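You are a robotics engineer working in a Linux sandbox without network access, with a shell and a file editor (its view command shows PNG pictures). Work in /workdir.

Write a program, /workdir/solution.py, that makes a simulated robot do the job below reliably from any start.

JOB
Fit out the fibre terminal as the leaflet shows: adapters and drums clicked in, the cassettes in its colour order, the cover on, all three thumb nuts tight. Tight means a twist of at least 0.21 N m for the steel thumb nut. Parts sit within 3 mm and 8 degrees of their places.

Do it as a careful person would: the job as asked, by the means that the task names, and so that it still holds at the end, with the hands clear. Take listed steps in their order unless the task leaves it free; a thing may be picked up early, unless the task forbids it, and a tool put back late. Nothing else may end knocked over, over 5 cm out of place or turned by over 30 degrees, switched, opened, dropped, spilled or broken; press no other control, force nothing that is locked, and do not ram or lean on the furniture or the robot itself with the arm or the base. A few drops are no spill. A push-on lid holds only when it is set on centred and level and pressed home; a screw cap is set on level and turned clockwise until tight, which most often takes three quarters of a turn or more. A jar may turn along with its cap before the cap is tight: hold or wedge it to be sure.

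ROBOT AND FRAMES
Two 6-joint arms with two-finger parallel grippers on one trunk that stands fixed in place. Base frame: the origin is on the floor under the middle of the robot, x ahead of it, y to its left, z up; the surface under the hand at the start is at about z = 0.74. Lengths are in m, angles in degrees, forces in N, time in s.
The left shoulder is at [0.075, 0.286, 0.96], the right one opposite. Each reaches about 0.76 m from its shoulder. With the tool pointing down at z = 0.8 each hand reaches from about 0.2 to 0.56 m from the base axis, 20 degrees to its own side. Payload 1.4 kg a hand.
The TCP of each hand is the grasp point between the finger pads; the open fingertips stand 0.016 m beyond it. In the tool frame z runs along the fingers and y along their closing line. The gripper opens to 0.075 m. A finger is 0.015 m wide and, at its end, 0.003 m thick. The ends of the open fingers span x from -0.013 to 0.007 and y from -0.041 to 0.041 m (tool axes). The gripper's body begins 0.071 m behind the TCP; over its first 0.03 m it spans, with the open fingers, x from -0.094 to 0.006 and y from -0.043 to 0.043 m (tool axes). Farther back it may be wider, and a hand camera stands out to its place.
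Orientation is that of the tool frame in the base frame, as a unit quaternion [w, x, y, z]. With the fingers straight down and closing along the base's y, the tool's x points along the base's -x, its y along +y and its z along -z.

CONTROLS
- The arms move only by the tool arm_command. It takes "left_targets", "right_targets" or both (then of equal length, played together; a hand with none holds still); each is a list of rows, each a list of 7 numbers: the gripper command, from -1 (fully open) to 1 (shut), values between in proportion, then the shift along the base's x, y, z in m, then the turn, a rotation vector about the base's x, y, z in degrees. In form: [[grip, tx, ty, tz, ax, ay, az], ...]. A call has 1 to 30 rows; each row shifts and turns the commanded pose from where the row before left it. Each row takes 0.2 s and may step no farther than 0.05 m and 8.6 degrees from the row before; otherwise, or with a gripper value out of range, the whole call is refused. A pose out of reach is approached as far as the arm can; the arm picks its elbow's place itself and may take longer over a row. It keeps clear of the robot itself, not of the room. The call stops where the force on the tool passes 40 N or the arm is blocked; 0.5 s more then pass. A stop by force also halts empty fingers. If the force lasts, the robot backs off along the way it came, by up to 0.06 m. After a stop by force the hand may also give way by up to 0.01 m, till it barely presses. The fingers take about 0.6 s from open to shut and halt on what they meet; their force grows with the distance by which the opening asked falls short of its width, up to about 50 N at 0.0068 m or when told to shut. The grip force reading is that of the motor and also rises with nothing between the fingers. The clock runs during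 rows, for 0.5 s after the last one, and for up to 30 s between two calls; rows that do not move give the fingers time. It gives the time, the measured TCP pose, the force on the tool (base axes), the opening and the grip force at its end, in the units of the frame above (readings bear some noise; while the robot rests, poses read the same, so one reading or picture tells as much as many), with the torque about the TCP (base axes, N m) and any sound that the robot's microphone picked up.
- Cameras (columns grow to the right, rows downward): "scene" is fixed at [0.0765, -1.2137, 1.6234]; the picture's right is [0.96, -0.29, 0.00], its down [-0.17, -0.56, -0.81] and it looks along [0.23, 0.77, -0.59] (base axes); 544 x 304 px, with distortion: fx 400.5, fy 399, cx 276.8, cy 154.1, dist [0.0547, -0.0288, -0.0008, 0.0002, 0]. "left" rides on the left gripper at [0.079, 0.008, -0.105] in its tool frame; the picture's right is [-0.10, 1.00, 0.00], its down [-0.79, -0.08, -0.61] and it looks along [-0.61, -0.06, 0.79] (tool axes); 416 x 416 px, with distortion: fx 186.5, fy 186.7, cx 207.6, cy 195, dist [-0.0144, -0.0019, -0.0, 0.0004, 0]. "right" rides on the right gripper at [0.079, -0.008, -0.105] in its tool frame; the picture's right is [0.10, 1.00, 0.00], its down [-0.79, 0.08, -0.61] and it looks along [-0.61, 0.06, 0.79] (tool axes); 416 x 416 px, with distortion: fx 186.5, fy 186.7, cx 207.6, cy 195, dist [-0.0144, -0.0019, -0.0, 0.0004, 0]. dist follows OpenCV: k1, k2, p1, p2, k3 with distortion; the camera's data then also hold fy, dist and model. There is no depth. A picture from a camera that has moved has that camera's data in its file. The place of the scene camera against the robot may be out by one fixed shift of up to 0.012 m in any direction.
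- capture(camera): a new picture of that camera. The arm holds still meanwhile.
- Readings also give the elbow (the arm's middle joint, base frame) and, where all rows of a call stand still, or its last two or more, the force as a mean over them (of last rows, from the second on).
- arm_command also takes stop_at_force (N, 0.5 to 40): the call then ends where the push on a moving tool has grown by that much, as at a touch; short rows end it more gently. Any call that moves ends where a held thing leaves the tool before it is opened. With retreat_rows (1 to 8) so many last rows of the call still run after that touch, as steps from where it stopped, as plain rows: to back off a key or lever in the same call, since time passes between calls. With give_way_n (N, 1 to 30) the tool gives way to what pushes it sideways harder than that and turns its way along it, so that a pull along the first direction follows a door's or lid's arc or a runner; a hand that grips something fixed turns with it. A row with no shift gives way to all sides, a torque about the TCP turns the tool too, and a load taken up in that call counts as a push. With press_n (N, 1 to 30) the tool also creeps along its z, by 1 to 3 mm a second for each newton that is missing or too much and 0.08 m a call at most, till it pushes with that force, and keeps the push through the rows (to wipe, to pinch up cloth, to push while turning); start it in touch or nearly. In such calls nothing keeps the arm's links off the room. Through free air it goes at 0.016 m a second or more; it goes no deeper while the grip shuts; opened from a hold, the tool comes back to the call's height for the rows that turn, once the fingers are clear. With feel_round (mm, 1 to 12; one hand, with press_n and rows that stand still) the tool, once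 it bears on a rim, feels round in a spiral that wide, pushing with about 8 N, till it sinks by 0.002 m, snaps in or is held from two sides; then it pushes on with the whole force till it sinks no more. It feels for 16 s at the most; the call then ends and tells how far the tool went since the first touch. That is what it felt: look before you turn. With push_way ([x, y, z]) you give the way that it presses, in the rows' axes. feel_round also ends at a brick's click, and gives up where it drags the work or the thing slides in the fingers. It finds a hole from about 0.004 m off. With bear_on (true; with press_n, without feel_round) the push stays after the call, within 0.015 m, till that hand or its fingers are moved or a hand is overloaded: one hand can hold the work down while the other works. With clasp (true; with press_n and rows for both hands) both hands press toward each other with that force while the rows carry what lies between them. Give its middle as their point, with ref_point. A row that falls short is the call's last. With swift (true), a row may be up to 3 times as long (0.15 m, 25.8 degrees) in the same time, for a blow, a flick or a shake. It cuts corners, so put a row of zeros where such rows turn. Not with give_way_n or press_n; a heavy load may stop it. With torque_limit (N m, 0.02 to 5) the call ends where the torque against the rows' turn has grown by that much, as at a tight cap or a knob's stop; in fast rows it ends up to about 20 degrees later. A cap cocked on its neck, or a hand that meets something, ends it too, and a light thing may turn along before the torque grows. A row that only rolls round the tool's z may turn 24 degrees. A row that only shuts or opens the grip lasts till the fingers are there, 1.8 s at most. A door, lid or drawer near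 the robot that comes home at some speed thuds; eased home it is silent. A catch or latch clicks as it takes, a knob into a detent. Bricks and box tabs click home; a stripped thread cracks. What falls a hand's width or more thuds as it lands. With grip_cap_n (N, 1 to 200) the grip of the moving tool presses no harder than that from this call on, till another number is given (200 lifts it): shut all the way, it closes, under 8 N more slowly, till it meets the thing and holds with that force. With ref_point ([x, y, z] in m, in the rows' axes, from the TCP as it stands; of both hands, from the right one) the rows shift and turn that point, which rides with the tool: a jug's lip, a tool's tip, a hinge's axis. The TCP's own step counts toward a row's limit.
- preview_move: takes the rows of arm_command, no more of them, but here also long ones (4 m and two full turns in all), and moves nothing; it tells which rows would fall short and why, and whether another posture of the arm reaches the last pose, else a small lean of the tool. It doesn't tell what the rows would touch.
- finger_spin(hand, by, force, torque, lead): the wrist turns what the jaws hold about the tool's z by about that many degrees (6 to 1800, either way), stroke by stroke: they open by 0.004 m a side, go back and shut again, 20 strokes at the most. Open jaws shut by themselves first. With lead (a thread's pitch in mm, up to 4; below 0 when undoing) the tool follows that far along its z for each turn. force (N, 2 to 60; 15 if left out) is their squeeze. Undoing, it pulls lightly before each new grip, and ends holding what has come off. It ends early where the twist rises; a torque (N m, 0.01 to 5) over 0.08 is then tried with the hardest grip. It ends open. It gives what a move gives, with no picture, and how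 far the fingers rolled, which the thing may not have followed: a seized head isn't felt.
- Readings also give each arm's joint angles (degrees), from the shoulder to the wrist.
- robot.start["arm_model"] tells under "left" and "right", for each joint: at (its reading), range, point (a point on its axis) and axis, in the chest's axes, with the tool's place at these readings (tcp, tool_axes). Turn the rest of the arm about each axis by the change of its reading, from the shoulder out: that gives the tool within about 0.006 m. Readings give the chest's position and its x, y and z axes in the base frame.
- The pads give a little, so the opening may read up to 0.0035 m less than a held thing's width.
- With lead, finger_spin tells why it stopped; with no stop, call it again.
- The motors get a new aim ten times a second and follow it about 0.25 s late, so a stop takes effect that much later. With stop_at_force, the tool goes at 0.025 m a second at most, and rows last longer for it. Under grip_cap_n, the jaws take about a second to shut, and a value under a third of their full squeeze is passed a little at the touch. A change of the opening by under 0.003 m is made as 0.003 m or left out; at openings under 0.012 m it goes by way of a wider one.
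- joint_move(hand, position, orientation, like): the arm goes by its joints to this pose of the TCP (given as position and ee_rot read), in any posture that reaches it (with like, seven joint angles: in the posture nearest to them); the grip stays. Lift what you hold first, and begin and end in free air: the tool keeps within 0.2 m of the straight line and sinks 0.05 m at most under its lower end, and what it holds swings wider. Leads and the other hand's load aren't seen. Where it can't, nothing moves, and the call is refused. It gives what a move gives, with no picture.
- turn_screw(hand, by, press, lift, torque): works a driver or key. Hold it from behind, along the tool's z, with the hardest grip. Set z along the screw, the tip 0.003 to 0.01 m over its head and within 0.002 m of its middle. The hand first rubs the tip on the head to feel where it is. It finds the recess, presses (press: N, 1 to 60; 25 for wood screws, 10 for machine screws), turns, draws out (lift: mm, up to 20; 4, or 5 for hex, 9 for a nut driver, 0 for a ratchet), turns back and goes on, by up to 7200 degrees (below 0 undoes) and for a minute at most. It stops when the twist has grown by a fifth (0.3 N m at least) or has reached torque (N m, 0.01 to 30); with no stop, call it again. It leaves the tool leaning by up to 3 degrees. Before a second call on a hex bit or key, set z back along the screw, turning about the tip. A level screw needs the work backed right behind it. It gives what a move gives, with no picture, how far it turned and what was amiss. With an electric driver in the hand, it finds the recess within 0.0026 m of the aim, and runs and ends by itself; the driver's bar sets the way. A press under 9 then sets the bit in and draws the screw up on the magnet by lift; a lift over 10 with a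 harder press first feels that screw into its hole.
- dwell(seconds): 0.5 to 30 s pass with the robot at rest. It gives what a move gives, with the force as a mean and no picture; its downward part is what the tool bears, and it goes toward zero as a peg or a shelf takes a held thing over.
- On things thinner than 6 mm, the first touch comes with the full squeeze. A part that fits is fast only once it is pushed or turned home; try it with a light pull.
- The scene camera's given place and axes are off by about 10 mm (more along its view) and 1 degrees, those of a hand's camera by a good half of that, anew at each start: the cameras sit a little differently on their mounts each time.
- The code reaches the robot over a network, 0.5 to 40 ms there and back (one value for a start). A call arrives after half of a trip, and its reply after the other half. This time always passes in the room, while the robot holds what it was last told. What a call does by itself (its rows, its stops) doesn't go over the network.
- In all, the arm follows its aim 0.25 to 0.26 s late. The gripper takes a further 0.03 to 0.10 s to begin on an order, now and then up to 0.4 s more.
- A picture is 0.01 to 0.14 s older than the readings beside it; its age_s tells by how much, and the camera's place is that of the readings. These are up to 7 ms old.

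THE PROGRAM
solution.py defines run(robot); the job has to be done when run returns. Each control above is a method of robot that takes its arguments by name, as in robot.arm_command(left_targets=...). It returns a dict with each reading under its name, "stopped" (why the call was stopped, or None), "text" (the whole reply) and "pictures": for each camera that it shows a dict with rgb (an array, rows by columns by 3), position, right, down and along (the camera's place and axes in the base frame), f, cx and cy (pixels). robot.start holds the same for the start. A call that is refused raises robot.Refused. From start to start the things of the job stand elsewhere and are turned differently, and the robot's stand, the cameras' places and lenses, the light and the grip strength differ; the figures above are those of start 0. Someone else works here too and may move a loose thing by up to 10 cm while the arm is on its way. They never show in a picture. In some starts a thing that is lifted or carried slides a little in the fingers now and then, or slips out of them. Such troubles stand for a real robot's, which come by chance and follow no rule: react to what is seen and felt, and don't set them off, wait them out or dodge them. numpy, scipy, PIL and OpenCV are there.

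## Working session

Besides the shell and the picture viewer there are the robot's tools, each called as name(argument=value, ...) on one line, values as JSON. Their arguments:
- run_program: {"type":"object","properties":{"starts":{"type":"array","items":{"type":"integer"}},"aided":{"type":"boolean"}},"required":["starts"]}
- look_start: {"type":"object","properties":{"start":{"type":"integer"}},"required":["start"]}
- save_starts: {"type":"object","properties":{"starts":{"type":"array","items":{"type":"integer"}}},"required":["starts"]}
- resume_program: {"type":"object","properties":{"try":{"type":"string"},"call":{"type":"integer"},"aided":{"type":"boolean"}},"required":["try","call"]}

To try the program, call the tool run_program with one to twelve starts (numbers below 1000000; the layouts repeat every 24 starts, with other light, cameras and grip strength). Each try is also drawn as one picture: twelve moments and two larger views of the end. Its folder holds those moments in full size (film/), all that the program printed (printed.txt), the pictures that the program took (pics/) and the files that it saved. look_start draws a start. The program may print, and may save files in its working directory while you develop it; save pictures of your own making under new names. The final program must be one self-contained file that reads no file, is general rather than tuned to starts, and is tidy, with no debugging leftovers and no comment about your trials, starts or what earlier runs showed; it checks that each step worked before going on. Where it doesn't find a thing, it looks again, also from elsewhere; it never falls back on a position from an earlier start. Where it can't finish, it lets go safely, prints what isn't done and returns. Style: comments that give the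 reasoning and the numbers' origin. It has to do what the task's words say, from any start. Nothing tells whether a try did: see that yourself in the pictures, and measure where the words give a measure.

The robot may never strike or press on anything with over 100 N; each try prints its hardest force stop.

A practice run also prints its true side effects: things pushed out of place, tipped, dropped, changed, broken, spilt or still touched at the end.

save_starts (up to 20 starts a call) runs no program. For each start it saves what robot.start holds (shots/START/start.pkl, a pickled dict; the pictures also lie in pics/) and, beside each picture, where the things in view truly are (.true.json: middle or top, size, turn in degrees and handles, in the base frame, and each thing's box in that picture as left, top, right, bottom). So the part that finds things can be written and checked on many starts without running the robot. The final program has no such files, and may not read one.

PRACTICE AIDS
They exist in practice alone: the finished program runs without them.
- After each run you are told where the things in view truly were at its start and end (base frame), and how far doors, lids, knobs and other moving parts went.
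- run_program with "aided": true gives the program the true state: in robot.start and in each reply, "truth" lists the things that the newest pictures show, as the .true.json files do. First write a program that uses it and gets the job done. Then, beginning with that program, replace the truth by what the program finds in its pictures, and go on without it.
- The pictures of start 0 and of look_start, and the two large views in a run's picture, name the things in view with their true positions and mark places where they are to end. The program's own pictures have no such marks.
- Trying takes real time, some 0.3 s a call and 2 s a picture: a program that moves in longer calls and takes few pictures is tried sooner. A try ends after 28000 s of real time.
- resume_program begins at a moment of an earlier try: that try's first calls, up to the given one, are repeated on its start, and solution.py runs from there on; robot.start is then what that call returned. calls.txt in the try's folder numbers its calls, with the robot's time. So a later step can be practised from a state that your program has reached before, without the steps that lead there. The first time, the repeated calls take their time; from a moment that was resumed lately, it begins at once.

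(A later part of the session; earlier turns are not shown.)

View /workdir/v/a.png

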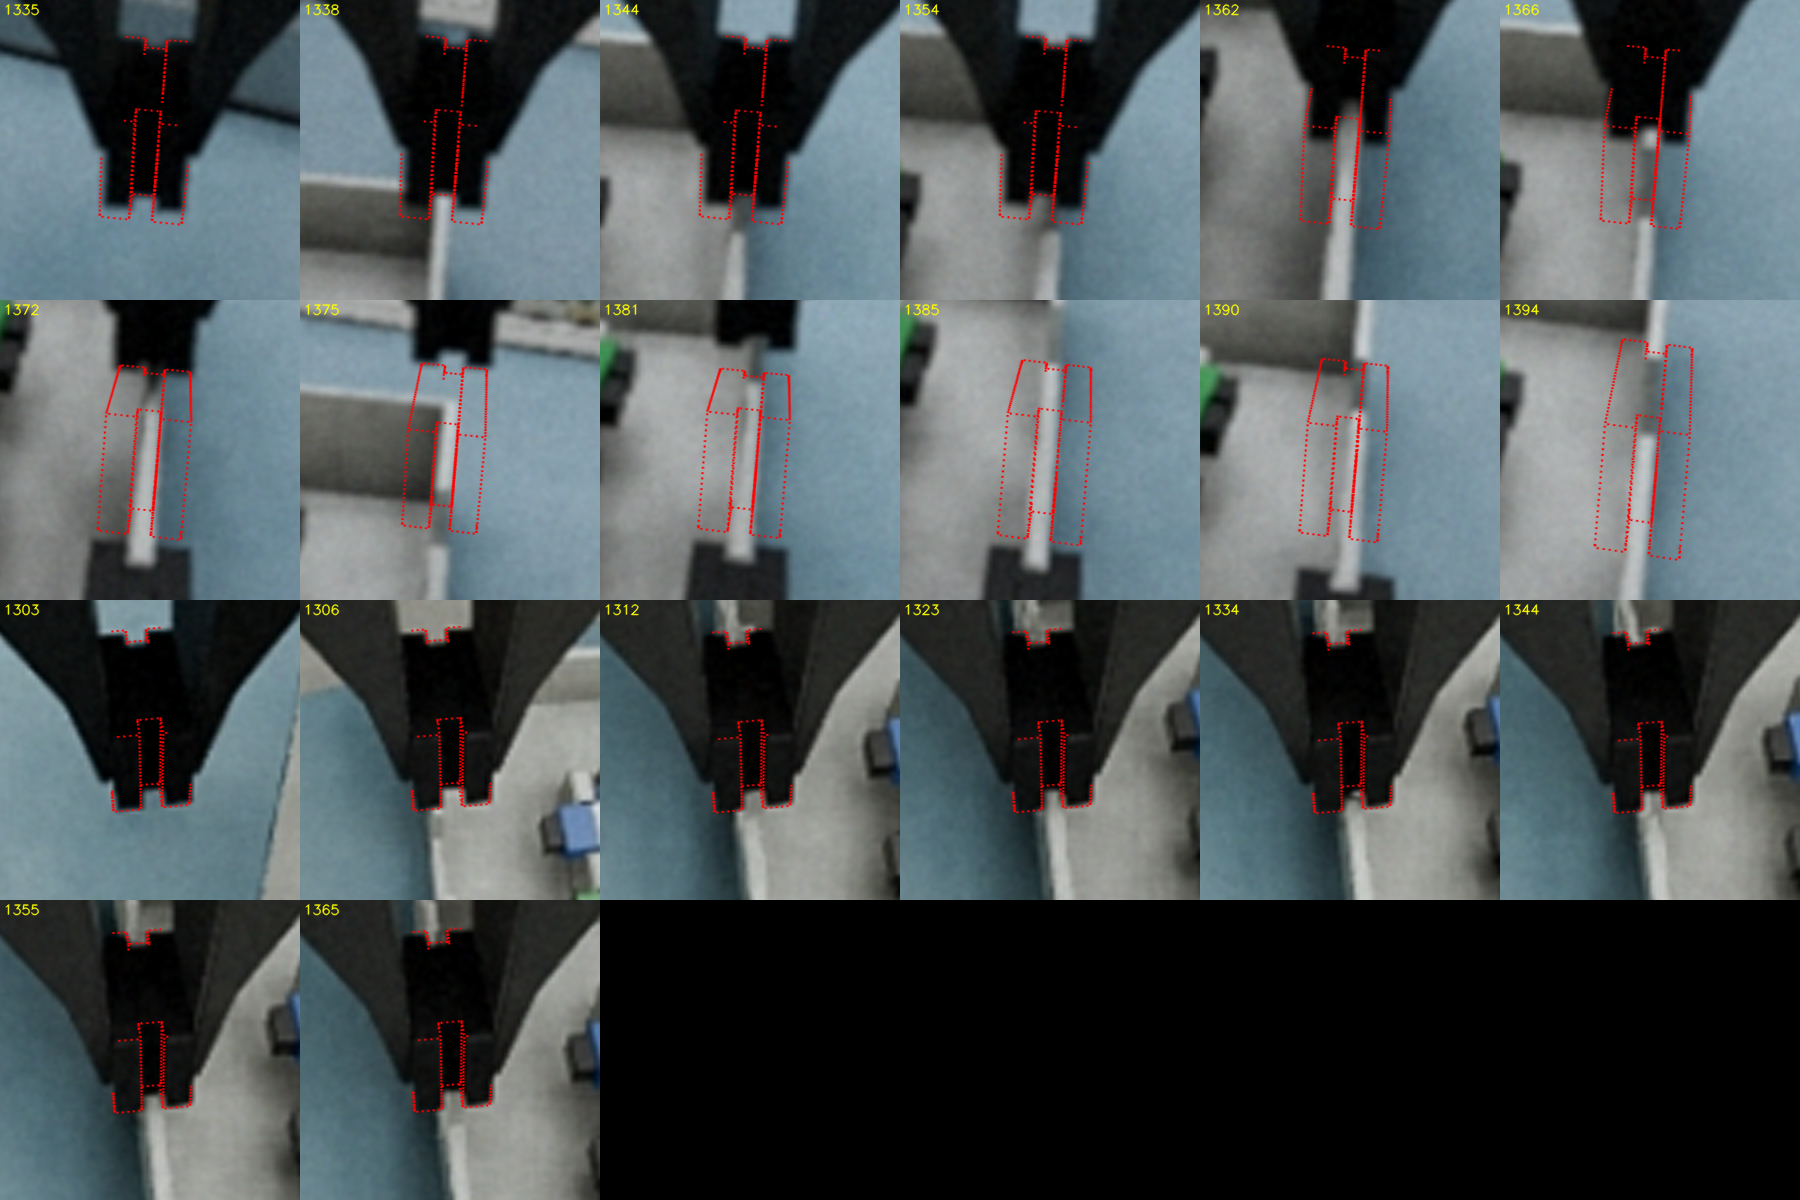

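```bash
cd /workdir; wc -l src/*; md5sum solution.py final.py; cat src/g_hands.py
```

```text
   193 src/a_base.py
   118 src/b_shapes.py
   274 src/c_parts.py
   521 src/d_vision.py
   255 src/e_arm.py
   487 src/f_bench.py
   628 src/g_hands.py
   677 src/h_plan.py
  3153 total
cf830e9466459cc23ac80e903977363b  solution.py
cf830e9466459cc23ac80e903977363b  final.py


# ---------------------------------------------------------------- handling

Grip = namedtuple("Grip", "cost arm hold heading blockers")
GAPE, RELEASE = 14, 9  # how much wider than a part the jaws open to take it, and to leave it
# The jaws fix a part but for a slide between the pads and a pitch about their closing line.
# Spreads in level axes at the pads: for fitting a picture, and of what is likely to be the case.
BETWEEN_PADS = np.array([8, 0.4, 8, 0.5 * DEG, 15 * DEG, 1 * DEG])
AS_TAKEN = np.array([3, 0.5, 1.5, 0.3 * DEG, 1.2 * DEG, 0.5 * DEG])
AS_BEFORE = np.array([0.3, 0.2, 0.5, 0.2 * DEG, 1 * DEG, 0.2 * DEG])
SLID = np.array([5, 0.5, 6, 0.3 * DEG, 12 * DEG, 0.5 * DEG])
SEATED = np.array([0.4, 0.4, 5, 2 * DEG, 2 * DEG, 1 * DEG])
TIGHT = 0.38  # N m: the 0.21 asked for, and a margin for the joints' friction
ASIDES = (0, 0, 1.5, -1.5, 3, -3)  # of one landing after another
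OVER_POSTS = 86  # a part's underside at this height clears all of the open housing


def tool_for(grip, pose):
    return pose @ flat(0, 0, grip.heading) @ grip.hold.pose


def tip_height(tool):
    return apply(tool, FINGERTIPS)[..., 2].min(-1)


class Handling(Bench):
    """The motions: take, put down, fit, press, screw, rake and slide."""

    def __init__(self, robot):
        super().__init__(robot)
        self.lost = None  # the part that has just gone missing
        self.housing_in_doubt = False
        self.taken_from = None  # where the part in hand lay
        self.engaged = None  # the seat that it has touched

    # ---- seeing what is at hand

    def refind(self, shot, thing, reach, least=SURE):
        """Take a loose part's pose from this picture. One that is not there is forgotten."""
        if thing.fallen:
            pose, sureness = self.sight_fallen(shot, thing, reach)
        else:
            pose, sureness = self.sight(shot, thing.kind, thing.pose, reach, self.screens(thing))
        DEV('refind', thing.kind.name, DEV.six(step_to(thing.pose, pose)), sureness)  #dbg
        # Shade and blur lower the score, so less will do for a proven part that has kept its place.
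        agrees = thing.proven and sureness > 0.33 + apart(pose, thing.pose) / 150
        if sureness < least and not agrees:
            self.disbelieve(thing, "is not where it was")
        thing.pose = pose if sureness > SURE or agrees else thing.pose

    def disbelieve(self, thing, why, tumbled=False):
        self.mirages += [thing] * thing.kind.small
        self.lose(thing, why, tumbled)

    def lose_sight(self, thing, tumbled=False):
        self.forget(thing)
        self.lost = thing
        if thing.kind.small and (tumbled or thing.fallen):
            self.tumbled.add(thing.kind)

    def lose(self, thing, why, tumbled=False):
        self.lose_sight(thing, tumbled)
        raise Trouble(f"the {thing.kind.name} {why}")

    def refind_neighbours(self, shot, thing):
        """Places from different pictures disagree by up to 15 mm, too much for the fingers' room."""
        if self.strip.gap(thing.kind, thing.pose[None])[0] < 45:
            self.refind_strip(shot)
        for other in self.loose:
            if other is not thing and not other.fallen and other.gap(thing.kind, thing.pose[None])[0] < 45:
                pose, sureness = self.sight(shot, other.kind, other.pose, 14, self.screens(other))
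                if sureness > SURE and apart(pose, thing.pose) > 15:
                    other.pose = pose
        if self.housing.gap(thing.kind, thing.pose[None])[0] < 45:
            pose = self.sight_housing(shot, 15)
            self.set_housing(self.housing.pose if pose is None else levelled(pose))
        if thing.kind is NUT and not thing.fallen and STRIP.beyond(self.strip.pose, thing.pose[:3, 3]) < 3:
            self.disbelieve(thing, "is only a screw of the strip")

    def refind_strip(self, shot):
        """Its edges give the strip's line, but hardly how far along that it lies. The table
        shows beyond its ends, the steeper view counting more; without an end in view it stays."""
        pose, shifts, along = self.strip.pose, span(50, 1), span(STRIP.half[0] + 50, 1)
        colours = shot.colours["black"].astype(np.float32) - shot.colours["table"]
        for reach in (14, 6):
            line, sureness = self.sight(shot, STRIP, pose, reach, self.screens())
            line = line @ frame([(inverse(line) @ pose)[0, 3], 0, 0])
            points = apply(line, np.array([patch(along, [0], z) for z in (0, STRIP.height)]))
            steep = shot.pose[2, 3] ** 2 / ((points - shot.pose[:3, 3]) ** 2).sum(-1)
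            votes = shot.sample(shot.pixels(points), colours) * shot.shows(points, self.screens()) * steep
            scores = (abs(along - shifts[:, None]) < STRIP.half[0]) @ votes.min(0) - 0.1 * abs(shifts)
            pose = line @ frame([shifts[scores.argmax()], 0, 0])
        DEV('strip', DEV.xyw(self.strip.pose), DEV.xyw(pose), sureness)  #dbg
        self.strip.pose = pose if sureness > SURE else self.strip.pose

    def check_grip(self, arm, shot):
        """Measure the held part, which may have slid in the fingers or out of them.
        False if the picture should show it and does not."""
        if arm.opening < arm.hold.width - 7:
            self.dropped(arm)
        kind, fresh = arm.thing.kind, arm.seen is None
        core = apply(arm.load, kind.corners / 2 + kind.height / 4 * UP)
        if arm.thing.fallen or (not fresh and shot.shows(core, self.screens()).sum() < 0.7 * shot.shows(core).sum()):
            return True
        pads = frame([0, 0, 8], pointing(0, arm.hold.tilt * DEG).T)
        part = inverse(pads) @ (arm.grip if fresh else arm.seen)
        spread = [step_to(part, nudged(np.eye(4), step) @ part) for step in np.diag(BETWEEN_PADS)]

        def search(xs, zs, pitches):
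            x, z, pitch = mesh(xs, zs, np.multiply(pitches, DEG))
            poses = shot.tool @ pads @ frame(np.c_[x, 0 * x, z], rot(1, pitch)) @ part
            pose, share = shot.search(kind.shape, poses, spread, tries=2)
            change = step_to(np.eye(4), inverse(shot.tool @ pads) @ pose @ inverse(part))
            return share - 0.006 * np.linalg.norm(change[:3]) - 0.002 * abs(change[4]) / DEG, change, pose

        near = search(span(4, 0.7) if fresh else [0], [0], [0])
        far = search(span(12, 1), span(10, 2), span(6, 1.5) if kind is COVER else span(24, 4))
        merit, change, pose = far if far[0] > near[0] + 0.05 else near
        DEV.fit(shot, kind.name, pose, merit, 'grip')  #dbg
        if merit > 0.35:
            sight = (inverse(pads) @ arm.mount)[:3, 3]
            if fresh:  # a part that looks smaller than it is seems too far off, and all seem 0.8 mm too high
                change[:3] += sight * kind.shrink / kind.radius + [0, 0, 0.8]
            step = self.believed(change, kind, sight, AS_TAKEN if fresh else AS_BEFORE)
            DEV('grip', kind.name, arm.opening, DEV.six(change), near[0], far[0], '=>', DEV.six(step))  #dbg
            move = nudged(pads, step) @ inverse(pads)
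            arm.grip, arm.seen = move @ arm.grip, inverse(shot.tool) @ pose if fresh else move @ arm.seen
        else:  #dbg
            DEV('grip unseen', kind.name, arm.opening, near[0], far[0])  #dbg
        arm.thing.pose = arm.load
        return merit > 0.35

    @staticmethod
    def believed(change, kind, sight, usual):
        """The likeliest true step behind one that a picture shows: a usual one or, once in twenty, a slide.

        A picture places a part to 0.5 mm across the line of sight; its distance and tilt
        it judges by the outline, and so the worse the smaller the part is.
        """
        noise = np.diag(np.repeat([0.5, 45 * DEG / kind.radius], 3) ** 2)
        noise[:3, :3] += np.outer(sight, sight) / (sight @ sight) * (0.5 + 15 / kind.radius) ** 2
        options = []
        for spread, odds in ((usual, 1), (SLID, 0.05)):
            total = noise + np.diag(spread ** 2)
            pull = np.linalg.solve(total, change)
            options.append((change @ pull + np.linalg.slogdet(total)[1] - 2 * np.log(odds), spread ** 2 * pull))
        return min(options, key=lambda option: option[0])[1]

    def dropped(self, arm):
        thing = arm.thing
        thing.pose, arm.thing, arm.weight = arm.load, None, 0.0
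        self.lose(thing, "has left the fingers", tumbled=True)

    def check_housing(self, shot, reach, others=()):
        """Take the housing's pose as this arm sees it, so that the arm's own errors drop out."""
        pose = self.sight_housing(shot, reach, others)
        if pose is None:
            self.housing_in_doubt = True
            raise Trouble("the housing is not where it was")
        self.set_housing(pose)

    def observe(self, arm, reach):
        """Measure the held part and the housing in one picture."""
        shot = self.look(arm)
        if not self.check_grip(arm, shot):
            raise Trouble(f"the {arm.thing.kind.name} does not sit well in the fingers")
        self.check_housing(shot, reach, [(arm.thing.kind.shape, arm.load)])
        DEV.truly(self, arm)  #dbg

    # ---- taking and putting down

    def take(self, thing, grip):
        arm, hold, kind = grip.arm, grip.hold, thing.kind
        opening = min(hold.width + GAPE, WIDEST)
        near = kind.height - hold.tip + 5
        self.travel(arm, raised(tool_for(grip, thing.pose), near + 40), opening)
        for reach in (24, 6):
            shot, before = self.look(arm), thing.pose
            self.refind(shot, thing, reach, -1 if thing.proven and reach == 6 else SURE)
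            if reach > 6:
                self.refind_neighbours(shot, thing)
            elif hold.tilt > 35:  # in so flat a view, 2 mm of height look like 10 of distance
                thing.pose = before
            # A round part, or one turned by half a turn, may come back with another heading.
            grip = grip._replace(heading=grip.heading + same_heading(kind, before, thing.pose))
            tool = tool_for(grip, thing.pose)
            if arm.leeway(tool) < -4 or self.clearance(arm, tool[None], opening, self.obstacles(), thing)[0] < -2:
                raise Trouble(f"the {kind.name} cannot be taken as planned")
            arm.settle(raised(tool, near), (1.5, 1.5, 2.5), 3)
        # The fingertips feel for the table, or the cover's top, which pictures place less well.
        ground = thing.pose[2, 3] + LID if kind is COVER else thing.ground
        gap, error = tip_height(tool) - ground, 0
        sunk = raised(tool, -gap)
        if gap < 3 or (gap < 25 and self.clearance(arm, sunk[None], opening, self.obstacles(thing))[0] > -1):
            arm.touch(raised(sunk, -1))
            error = np.clip(tip_height(arm.tool) - ground + 0.5, -7, 7)
        if gap > 0.6:
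            arm.settle(raised(tool, error), (2, 2, 1), 3)
        part = raised(thing.pose @ flat(0, 0, grip.heading), error)
        self.grasp(arm, thing, hold, part)
        DEV('took', kind.name, 'error', error, arm.opening, DEV.six(step_to(inverse(hold.pose), arm.grip)))  #dbg
        self.lift(arm)
        if not self.check_grip(arm, self.look(arm)):
            raise Trouble(f"the {kind.name} does not sit well in the fingers")

    def lift(self, arm):
        """Raise a part by 35 mm. The soft arm trails by up to 10, at full stretch by 20;
        with the housing in tow by 25, and by more on something fixed."""
        start = arm.goal
        with contextlib.suppress(Stopped):
            arm.line(raised(start, 35))
        DEV('lifted', arm.thing.kind.name, arm.tool[2, 3] - start[2, 3])  #dbg
        near = self.housing.gap(arm.thing.kind, self.taken_from[None])[0] < 12
        if arm.tool[2, 3] - start[2, 3] < (17 if near else 8):
            thing, self.housing_in_doubt = arm.thing, True
            arm.touch(start, 0)
            self.let_go(arm)
            self.disbelieve(thing, "does not come free")

    def grasp(self, arm, thing, hold, part):
        """Shut the jaws on a part at this pose. They centre it and turn it square to them."""
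        arm.jaws(SHUT, grip_cap_n=200)
        if abs(arm.opening - hold.width + 1) > hold.slack:
            arm.jaws(hold.width + GAPE)
            arm.line(raised(arm.goal, 40))
            self.disbelieve(thing, "was not gripped properly", tumbled=True)
        ideal = inverse(hold.pose)
        free = [0, 1, 1, 1, 0, 0] if hold.turn else [1, 0, 1, 0, 1, 0]
        arm.grip = nudged(ideal, step_to(ideal, inverse(arm.tool) @ part) * free)
        if thing.fallen:
            hold.release.width, arm.grip = arm.opening + 1, inverse(hold.release.pose)
        arm.thing, arm.hold, arm.seen = thing, hold.release, None
        thing.held, thing.base, thing.proven = True, None, False
        arm.weight = 3.0 * (thing.kind is COVER)  # the other parts weigh next to nothing
        self.taken_from, self.engaged = levelled(part), None

    def let_go(self, arm, seat=None):
        """Open, on the table or on a seat, and rise clear of the part."""
        thing, arm.weight = arm.thing, 0.0
        thing.pose, thing.held, arm.thing = levelled(arm.load), False, None
        if seat:
            self.assign(seat, thing)
        arm.jaws(arm.hold.width + (RELEASE if seat else GAPE))
        arm.line(raised(arm.goal, max(thing.kind.height - arm.hold.tip, 0) + 35))

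    def put(self, arm, pose):
        """Stand the held part on the table."""
        thing = arm.thing
        self.travel(arm, raised(pose @ inverse(arm.grip), 45))
        self.check_grip(arm, self.look(arm))
        tool = pose @ inverse(arm.grip)
        arm.settle(raised(tool, 12), (3, 3, 3), 2)
        arm.touch(raised(tool, -2), 2)
        self.let_go(arm)
        if thing.fallen:
            return self.lose_sight(thing)
        self.refind(self.look(arm), thing, 12)

    # ---- fitting

    def place_of(self, seat, heading):
        return self.housing.pose @ seat.pose @ flat(0, 0, heading)

    def over(self, seat, grip, height=0.0):
        """The tool pose that has the held part so high over its seat."""
        return raised(self.place_of(seat, grip.heading) @ inverse(grip.arm.grip), height)

    def offset(self, seat, grip):
        return step_to(self.place_of(seat, grip.heading), grip.arm.load)

    def bring(self, seat, grip):
        """Carry the held part to above the housing, and check that it can go down from there."""
        arm, high = grip.arm, max(OVER_POSTS - seat.pose[2, 3], seat.depth + 22)
        self.travel(arm, self.over(seat, grip, high))
        self.observe(arm, 15)
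        tool = self.over(seat, grip)
        room = self.clearance(arm, tool[None], arm.hold.width + RELEASE, self.obstacles(), lean=0.02)[0]
        if arm.leeway(tool) < 0 or room < -2.5:
< truncated lines 292-356 >
... press(self, arm, tool, push):
        """Press with the given force or, without one, harder and harder till it clicks."""
        arm.heard, arm.goal = "", tool
        try:
            for force in [push] if push else (15, 21, 26, 30, 34, 37):
                arm.line(tool, force, stride=12)
                DEV('push', force, (arm.tool - tool)[:3, 3], arm.force, arm.heard)  #dbg
                if "snap" in arm.heard:
                    break
            arm.line(tool, 1.5, stride=25)
        except Trouble:
            DEV('press stopped', sys.exc_info()[1], arm.heard)  #dbg
            if arm.thing and arm.opening < arm.hold.width - 7:
                self.dropped(arm)
        return bool(push) or "snap" in arm.heard

    def on_seat(self, shot, seat):
        """How far off its seat a picture shows a part, and the share of its edges that agree."""
        thing = seat.thing
        others = self.screens(thing) + [(HOUSING.shape, self.housing.pose)]
        heights = np.arange(-1, seat.depth + 2)[:, None]
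        pose, share = shot.search(seat.kind.shape, raised(thing.pose, heights), SEATED, others)
        DEV.fit(shot, seat.kind.name, pose, share, 'seated')  #dbg
        return step_to(thing.pose, pose), share

    def seen_seated(self, shot, seat, reach):
        """The share of a seated part's edges that a picture shows, and its height; None without the housing."""
        pose = self.sight_housing(shot, reach)
        if pose is not None:
            self.set_housing(pose)
            miss, share = self.on_seat(shot, seat)
            DEV('INSPECT', seat.name, DEV.six(miss), share)  #dbg
            self.set_housing(levelled(pose))
            return share, miss[2]

    def inspect(self, arm, seat):
        """Check that a part sits on its seat, if need be from two more sides; it is fast if it is also right down.

        Seated parts show over 0.6 of their edges, tipped ones under 0.45.
        """
        seat.fast, seen = False, None
        for turn in (None, 50, -50):
            shot = self.look(arm) if turn is None else self.look_at(arm, seat.thing.pose[:3, 3], 190, turn)
            seen = self.seen_seated(shot, seat, 7.5 if turn is None else 15) or seen
            if seen and seen[0] > 0.53:
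                seat.fast = seen[1] < 2.5
                return
        if seen is None:
            self.housing_in_doubt = True
            raise Trouble("the housing is not where it was")
        self.lose(seat.thing, "is not on its seat", tumbled=True)

    def poke(self, seat, arm, tool):
        """Press a part home with the shut fingertips; tool is in the axes of the housing."""
        self.travel(arm, raised(self.housing.pose @ tool, OVER_POSTS - tip_height(tool)), 30)
        self.check_housing(self.look(arm), 15)
        arm.settle(raised(self.housing.pose @ tool, 25), (2, 2, 3), 2)
        self.check_housing(self.look(arm), 5)
        arm.settle(raised(self.housing.pose @ tool, 10), opening=SHUT)
        arm.touch(self.housing.pose @ tool)
        clicked = self.press(arm, self.housing.pose @ tool, seat.push)
        arm.line(raised(arm.goal, 40), opening=60)
        self.inspect(arm, seat)
        return clicked

    # ---- thumb nuts

    def stroke(self, seat, grip):
        """The headings about the grip's own that are in reach and clear, in clockwise order."""
        headings = grip.heading - span(105, 7.5) * DEG
        tools = self.place_of(seat, headings) @ grip.hold.pose
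        room = self.clearance(grip.arm, tools, grip.hold.width + GAPE, self.obstacles(seat.thing))
        bad = (grip.arm.access(tools) < 6) | (room < -0.5)
        middle = len(headings) // 2
        bad[middle - 3:middle + 4] = False
        runs = np.cumsum(bad)
        DEV('stroke', headings[(runs == runs[middle]) & ~bad][[0, -1]] / DEG, grip.heading / DEG, grip.hold.tilt)  #dbg
        return headings[(runs == runs[middle]) & ~bad]

    def twirl(self, seat, arm, headings, pose, down=0.0, **options):
        """Turn the whole hand about the stud; pose is the tool's on the seat, at heading zero."""
        tools = self.place_of(seat, headings) @ pose
        arm.goal = tools[-1]
        arm.play([arm.aim_for(tool, -down * UP) for tool in tools], **options)

    def start_thread(self, seat, grip):
        """Set the held nut on its stud and turn it till a light pull no longer lifts it off.

        A miss tends to cock the nut in the fingers, so after three it is better taken anew.
        """
        arm, headings = grip.arm, self.stroke(seat, grip)
        headings = headings[np.sort(np.argsort(abs(headings - grip.heading))[:16])]
        first, last = grip._replace(heading=headings[0]), grip._replace(heading=headings[-1])
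        self.bring(seat, first)
        for aside in ASIDES[1:4]:
            self.land(seat, first, aside)
            pose = frame([0, 0, seat.depth - 3]) @ inverse(arm.grip) @ frame([aside, 0, 0])
            for force, sense in ((1.2, 1), (2.2, -1), (3, 1)):
                self.wiggle(arm, self.place_of(seat, headings[0]) @ pose, force, sense)
                DEV('wiggled', DEV.six(self.offset(seat, first)))  #dbg
                if self.offset(seat, first)[2] < seat.depth - 1.5:  # the stud's tip goes 2 mm into the hole
                    break
            if self.offset(seat, first)[2] < 1.5:  # it has slid off the stud
                arm.line(raised(arm.goal, 12))
                continue
            self.twirl(seat, arm, headings, pose, 3)
            DEV('turned', DEV.six(self.offset(seat, last)))  #dbg
            if self.threaded(seat, last):
                break
            self.twirl(seat, arm, headings[::-1], raised(pose, 17))
        else:
            raise Trouble(f"the {seat.name} does not take its thread")
        arm.touch(self.over(seat, last, seat.depth - 2), 0)
        self.let_go(arm, seat)

    def on_stud(self, seat, arm):
        x, y, z = apply(inverse(self.place_of(seat, 0)), arm.load[:3, 3])
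        return z < seat.depth + 4 and np.hypot(x, y) < 5

    def threaded(self, seat, grip):
        """Whether the held nut stays down under a pull.

        Asking for 14 mm more pulls with 3 to 7 N, which the housing's weight withstands. At full
        stretch, friction alone may keep the hand down, so more is asked for till the force shows.
        """
        arm = grip.arm
        for more in (14, 20, 26):
            arm.line(self.over(seat, grip, seat.depth + more))
            shot = self.look(arm)  # where it shows too little, the readings have to do
            self.check_grip(arm, shot)
            pose = self.sight_housing(shot, 5, [(NUT.shape, arm.load)])
            self.set_housing(self.housing.pose if pose is None else pose)
            DEV('pulled', DEV.six(self.offset(seat, grip)), arm.force, arm.wrench[:3])  #dbg
            if not self.on_stud(seat, arm):
                return False
            if arm.force[2] < -2.5:
                break
        return True

    def screw(self, seat, grip):
        """Run a nut down, and tighten it.

        On the way down the jaws squeeze so lightly that they slip when the nut arrives.
        """
        arm, hold = grip.arm, grip.hold
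        headings, pose, wide = self.stroke(seat, grip), raised(hold.pose, 2), hold.width + 12

        def surround(heading):
            self.travel(arm, raised(self.place_of(seat, heading) @ pose, 40), wide)
            self.follow_nut(self.look(arm), seat, 15)
            arm.settle(self.place_of(seat, heading) @ pose, (1.5, 1.5, 2), 3)

        def turn(headings, squeeze, torque, down=0.0):
            """Whether the twist grew by so much (N m) on the way."""
            arm.jaws(SHUT, grip_cap_n=squeeze)
            if abs(arm.opening - hold.width + 1) > 5:
                arm.jaws(wide)
                self.lose(seat.thing, "is not between the jaws", tumbled=True)
            try:
                if down:
                    arm.line(arm.goal, down, stride=12)
                self.twirl(seat, arm, headings, pose, down, torque_limit=torque)
                if down:
                    arm.line(arm.goal, stride=12)
            except Stopped as stop:
                DEV('turn stopped', stop, yaw_of(inverse(self.place_of(seat, headings[0]) @ pose) @ arm.tool) / DEG)  #dbg
                return "torque" in str(stop)
            finally:
                DEV('turn', squeeze, arm.opening, arm.moment[2], arm.wrench[[0, 1, 2, 5]])  #dbg
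                arm.jaws(wide)
            return False

        surround(headings[0])
        for _ in range(int(seat.turns * 2 * np.pi / np.ptp(headings)) + 1):
            turn(headings, 8, 0.15)
            seat.turns = max(seat.turns - np.ptp(headings) / (2 * np.pi), 0.5)
            if not arm.in_step:
                break
            self.twirl(seat, arm, headings[::-1], pose)
            self.follow_nut(self.look(arm), seat, 5)
            if apart(arm.tool, self.place_of(seat, headings[0]) @ pose) > 3.5:
                arm.settle(self.place_of(seat, headings[0]) @ pose, (1.5, 1.5, 2), 3)
        # One degree a row, or the late stop would add much to the twist. The push keeps
        # the housing from turning along.
        start = grip.heading + 15 * DEG
        surround(start)
        tight = turn(start - np.arange(30) * 1.0 * DEG, 200, TIGHT, 14)
        DEV.nut(self, seat, grip, surround, turn, start, tight)  #dbg
        arm.line(raised(arm.goal, 35))
        self.inspect(arm, seat)
        # Pictures judge a nut's height to 3 mm only, so one that has twice been tight is taken to be down.
        seat.tries += tight
        seat.fast = tight and (seat.fast or seat.tries > 1)

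    def follow_nut(self, shot, seat, reach):
        """The housing may creep under the strokes. Where too little of it shows, it
        will do that the nut is still seen on its place."""
        pose = self.sight_housing(shot, reach)
        if pose is not None:
            self.set_housing(pose)
            DEV('height', DEV.six(self.on_seat(shot, seat)[0])[2])  #dbg
        elif self.on_seat(shot, seat)[1] < 0.5:
            self.housing_in_doubt = True
            raise Trouble("the housing is not where it was")

    # ---- sliding things on the table

    def rake(self, thing, arm, tool, shift):
        """Press the shut fingertips on a part, and draw it along by so much."""
        self.travel(arm, raised(tool, 45), 50)
        point = apply(inverse(thing.pose), apply(tool, TIP[:3, 3]))
        shot, before = self.look(arm), thing.pose
        self.refind(shot, thing, 24, 0.35 if thing.kind is COVER else SURE)  # from aside it hardly shows
        self.refind_neighbours(shot, thing)
        after = thing.pose @ flat(0, 0, same_heading(thing.kind, before, thing.pose))
        tool = moved(tool, apply(after, point) - apply(before, point))
        if self.clearance(arm, raised(tool, 4)[None], SHUT, self.obstacles(thing))[0] < -2:
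            raise Trouble(f"the {thing.kind.name} cannot be drawn as planned")
        arm.settle(raised(tool, 14), (2, 2, 3), 3, opening=SHUT)
        length = np.linalg.norm(shift)
        tools = [moved(tool, shift * share - UP) for share in np.linspace(0, 1, int(length / 8) + 2)]
        push = 0.5 * shift / length - UP  # the table rubs with about half the load
        # With its aim 90 mm beyond the tool, the robot takes the arm to be blocked.
        down = min(7 if thing.kind is COVER else 3, 65 / max(arm.give(pose, push) for pose in tools))
        arm.touch(raised(tool, -1), down)
        with contextlib.suppress(Stopped):  # part of the way is a gain too
            arm.play([arm.aim_for(pose, down * push) for pose in tools])
        DEV('raked', thing.kind.name, shift, DEV.six(step_to(tools[-1], arm.tool)))  #dbg
        thing.pose, arm.goal = moved(thing.pose, (arm.tool - tool)[:3, 3] * [1, 1, 0]), arm.tool
        self.lose_sight(thing, tumbled=thing.kind.tall)
        arm.line(raised(arm.goal, 45))

    def slide(self, grip, path):
        """Take the housing by a wall and slide it through these poses."""
        arm = grip.arm
        self.travel(arm, raised(tool_for(grip, self.housing.pose), OVER_POSTS - 16), grip.hold.width + 20)
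        for reach, height in ((15, 26), (5, 0)):
            self.check_housing(self.look(arm), reach)
            if apart(self.housing.pose, path[0]) > 20:
                raise Trouble("the housing has moved")
            arm.settle(raised(tool_for(grip, self.housing.pose), height), (2, 2, 2), 3)
        held, height = inverse(self.housing.pose) @ arm.tool, arm.tool[2, 3]
        try:
            arm.jaws(SHUT, grip_cap_n=200)
            held = inverse(self.housing.pose) @ arm.tool
            if arm.opening < grip.hold.width + 4:
                self.tow(arm, held, path)
        finally:  # however that ended, the pull is eased off and the jaws open before the hand rises
            self.set_housing(levelled(arm.tool @ inverse(held)))
            arm.goal, self.housing_in_doubt = arm.tool, True
            arm.line(raised(arm.goal, min(height - arm.goal[2, 3], 0)))
            arm.jaws(grip.hold.width + 20)
            arm.line(raised(arm.goal, OVER_POSTS - 16))
        self.check_housing(self.look(arm), 25)
        self.set_housing(levelled(self.housing.pose))
        self.housing_in_doubt = False

    def tow(self, arm, held, path):
        """The housing trails the soft arm by up to 25 mm, and by more only if it has caught.
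        At the end, the aim is set beyond by what is still missing."""
        for stage in (path[i:i + 4] for i in range(0, len(path) - 1, 3)):
            now = self.drag(arm, held, stage)
            DEV('towed', misplaced(now, stage[-1]))  #dbg
            if misplaced(now, stage[-1]) > 38:
                raise Trouble("the housing has caught on something")
        goal = path[-1]
        for _ in range(2):
            DEV('slid', DEV.xyw(path[0]), DEV.xyw(path[-1]), DEV.xyw(now), arm.opening, arm.wrench)  #dbg
            further = goal @ inverse(now) @ path[-1]
            if 6 < misplaced(now, path[-1]) < 30 and arm.leeway(further @ held) > -5:
                now, goal = self.drag(arm, held, [goal, further]), further

    def drag(self, arm, held, path):
        """Go through these poses of the housing, and tell where it has got to.
        Friction at its four corners, 4.5 N in all, is in part made up for in advance."""
        feet, aims = HOUSING.corners[::2], []
        for a, b in zip(path, path[1:]):
            ways = apply(b, feet) - apply(a, feet)
            forces = 2.5 / 4 * ways / (np.linalg.norm(ways, axis=1, keepdims=True) + 1)
            for pose in (between(a, b, share) for share in (1 / 3, 2 / 3, 1)):
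                tool = raised(pose, self.housing.pose[2, 3]) @ held
                twist = np.cross(apply(pose, feet) - tool[:3, 3], forces)[:, 2].sum()
                aims.append(arm.aim_for(tool, forces.sum(0), twist))
        arm.play(aims)
        return levelled(arm.tool @ inverse(held))
```

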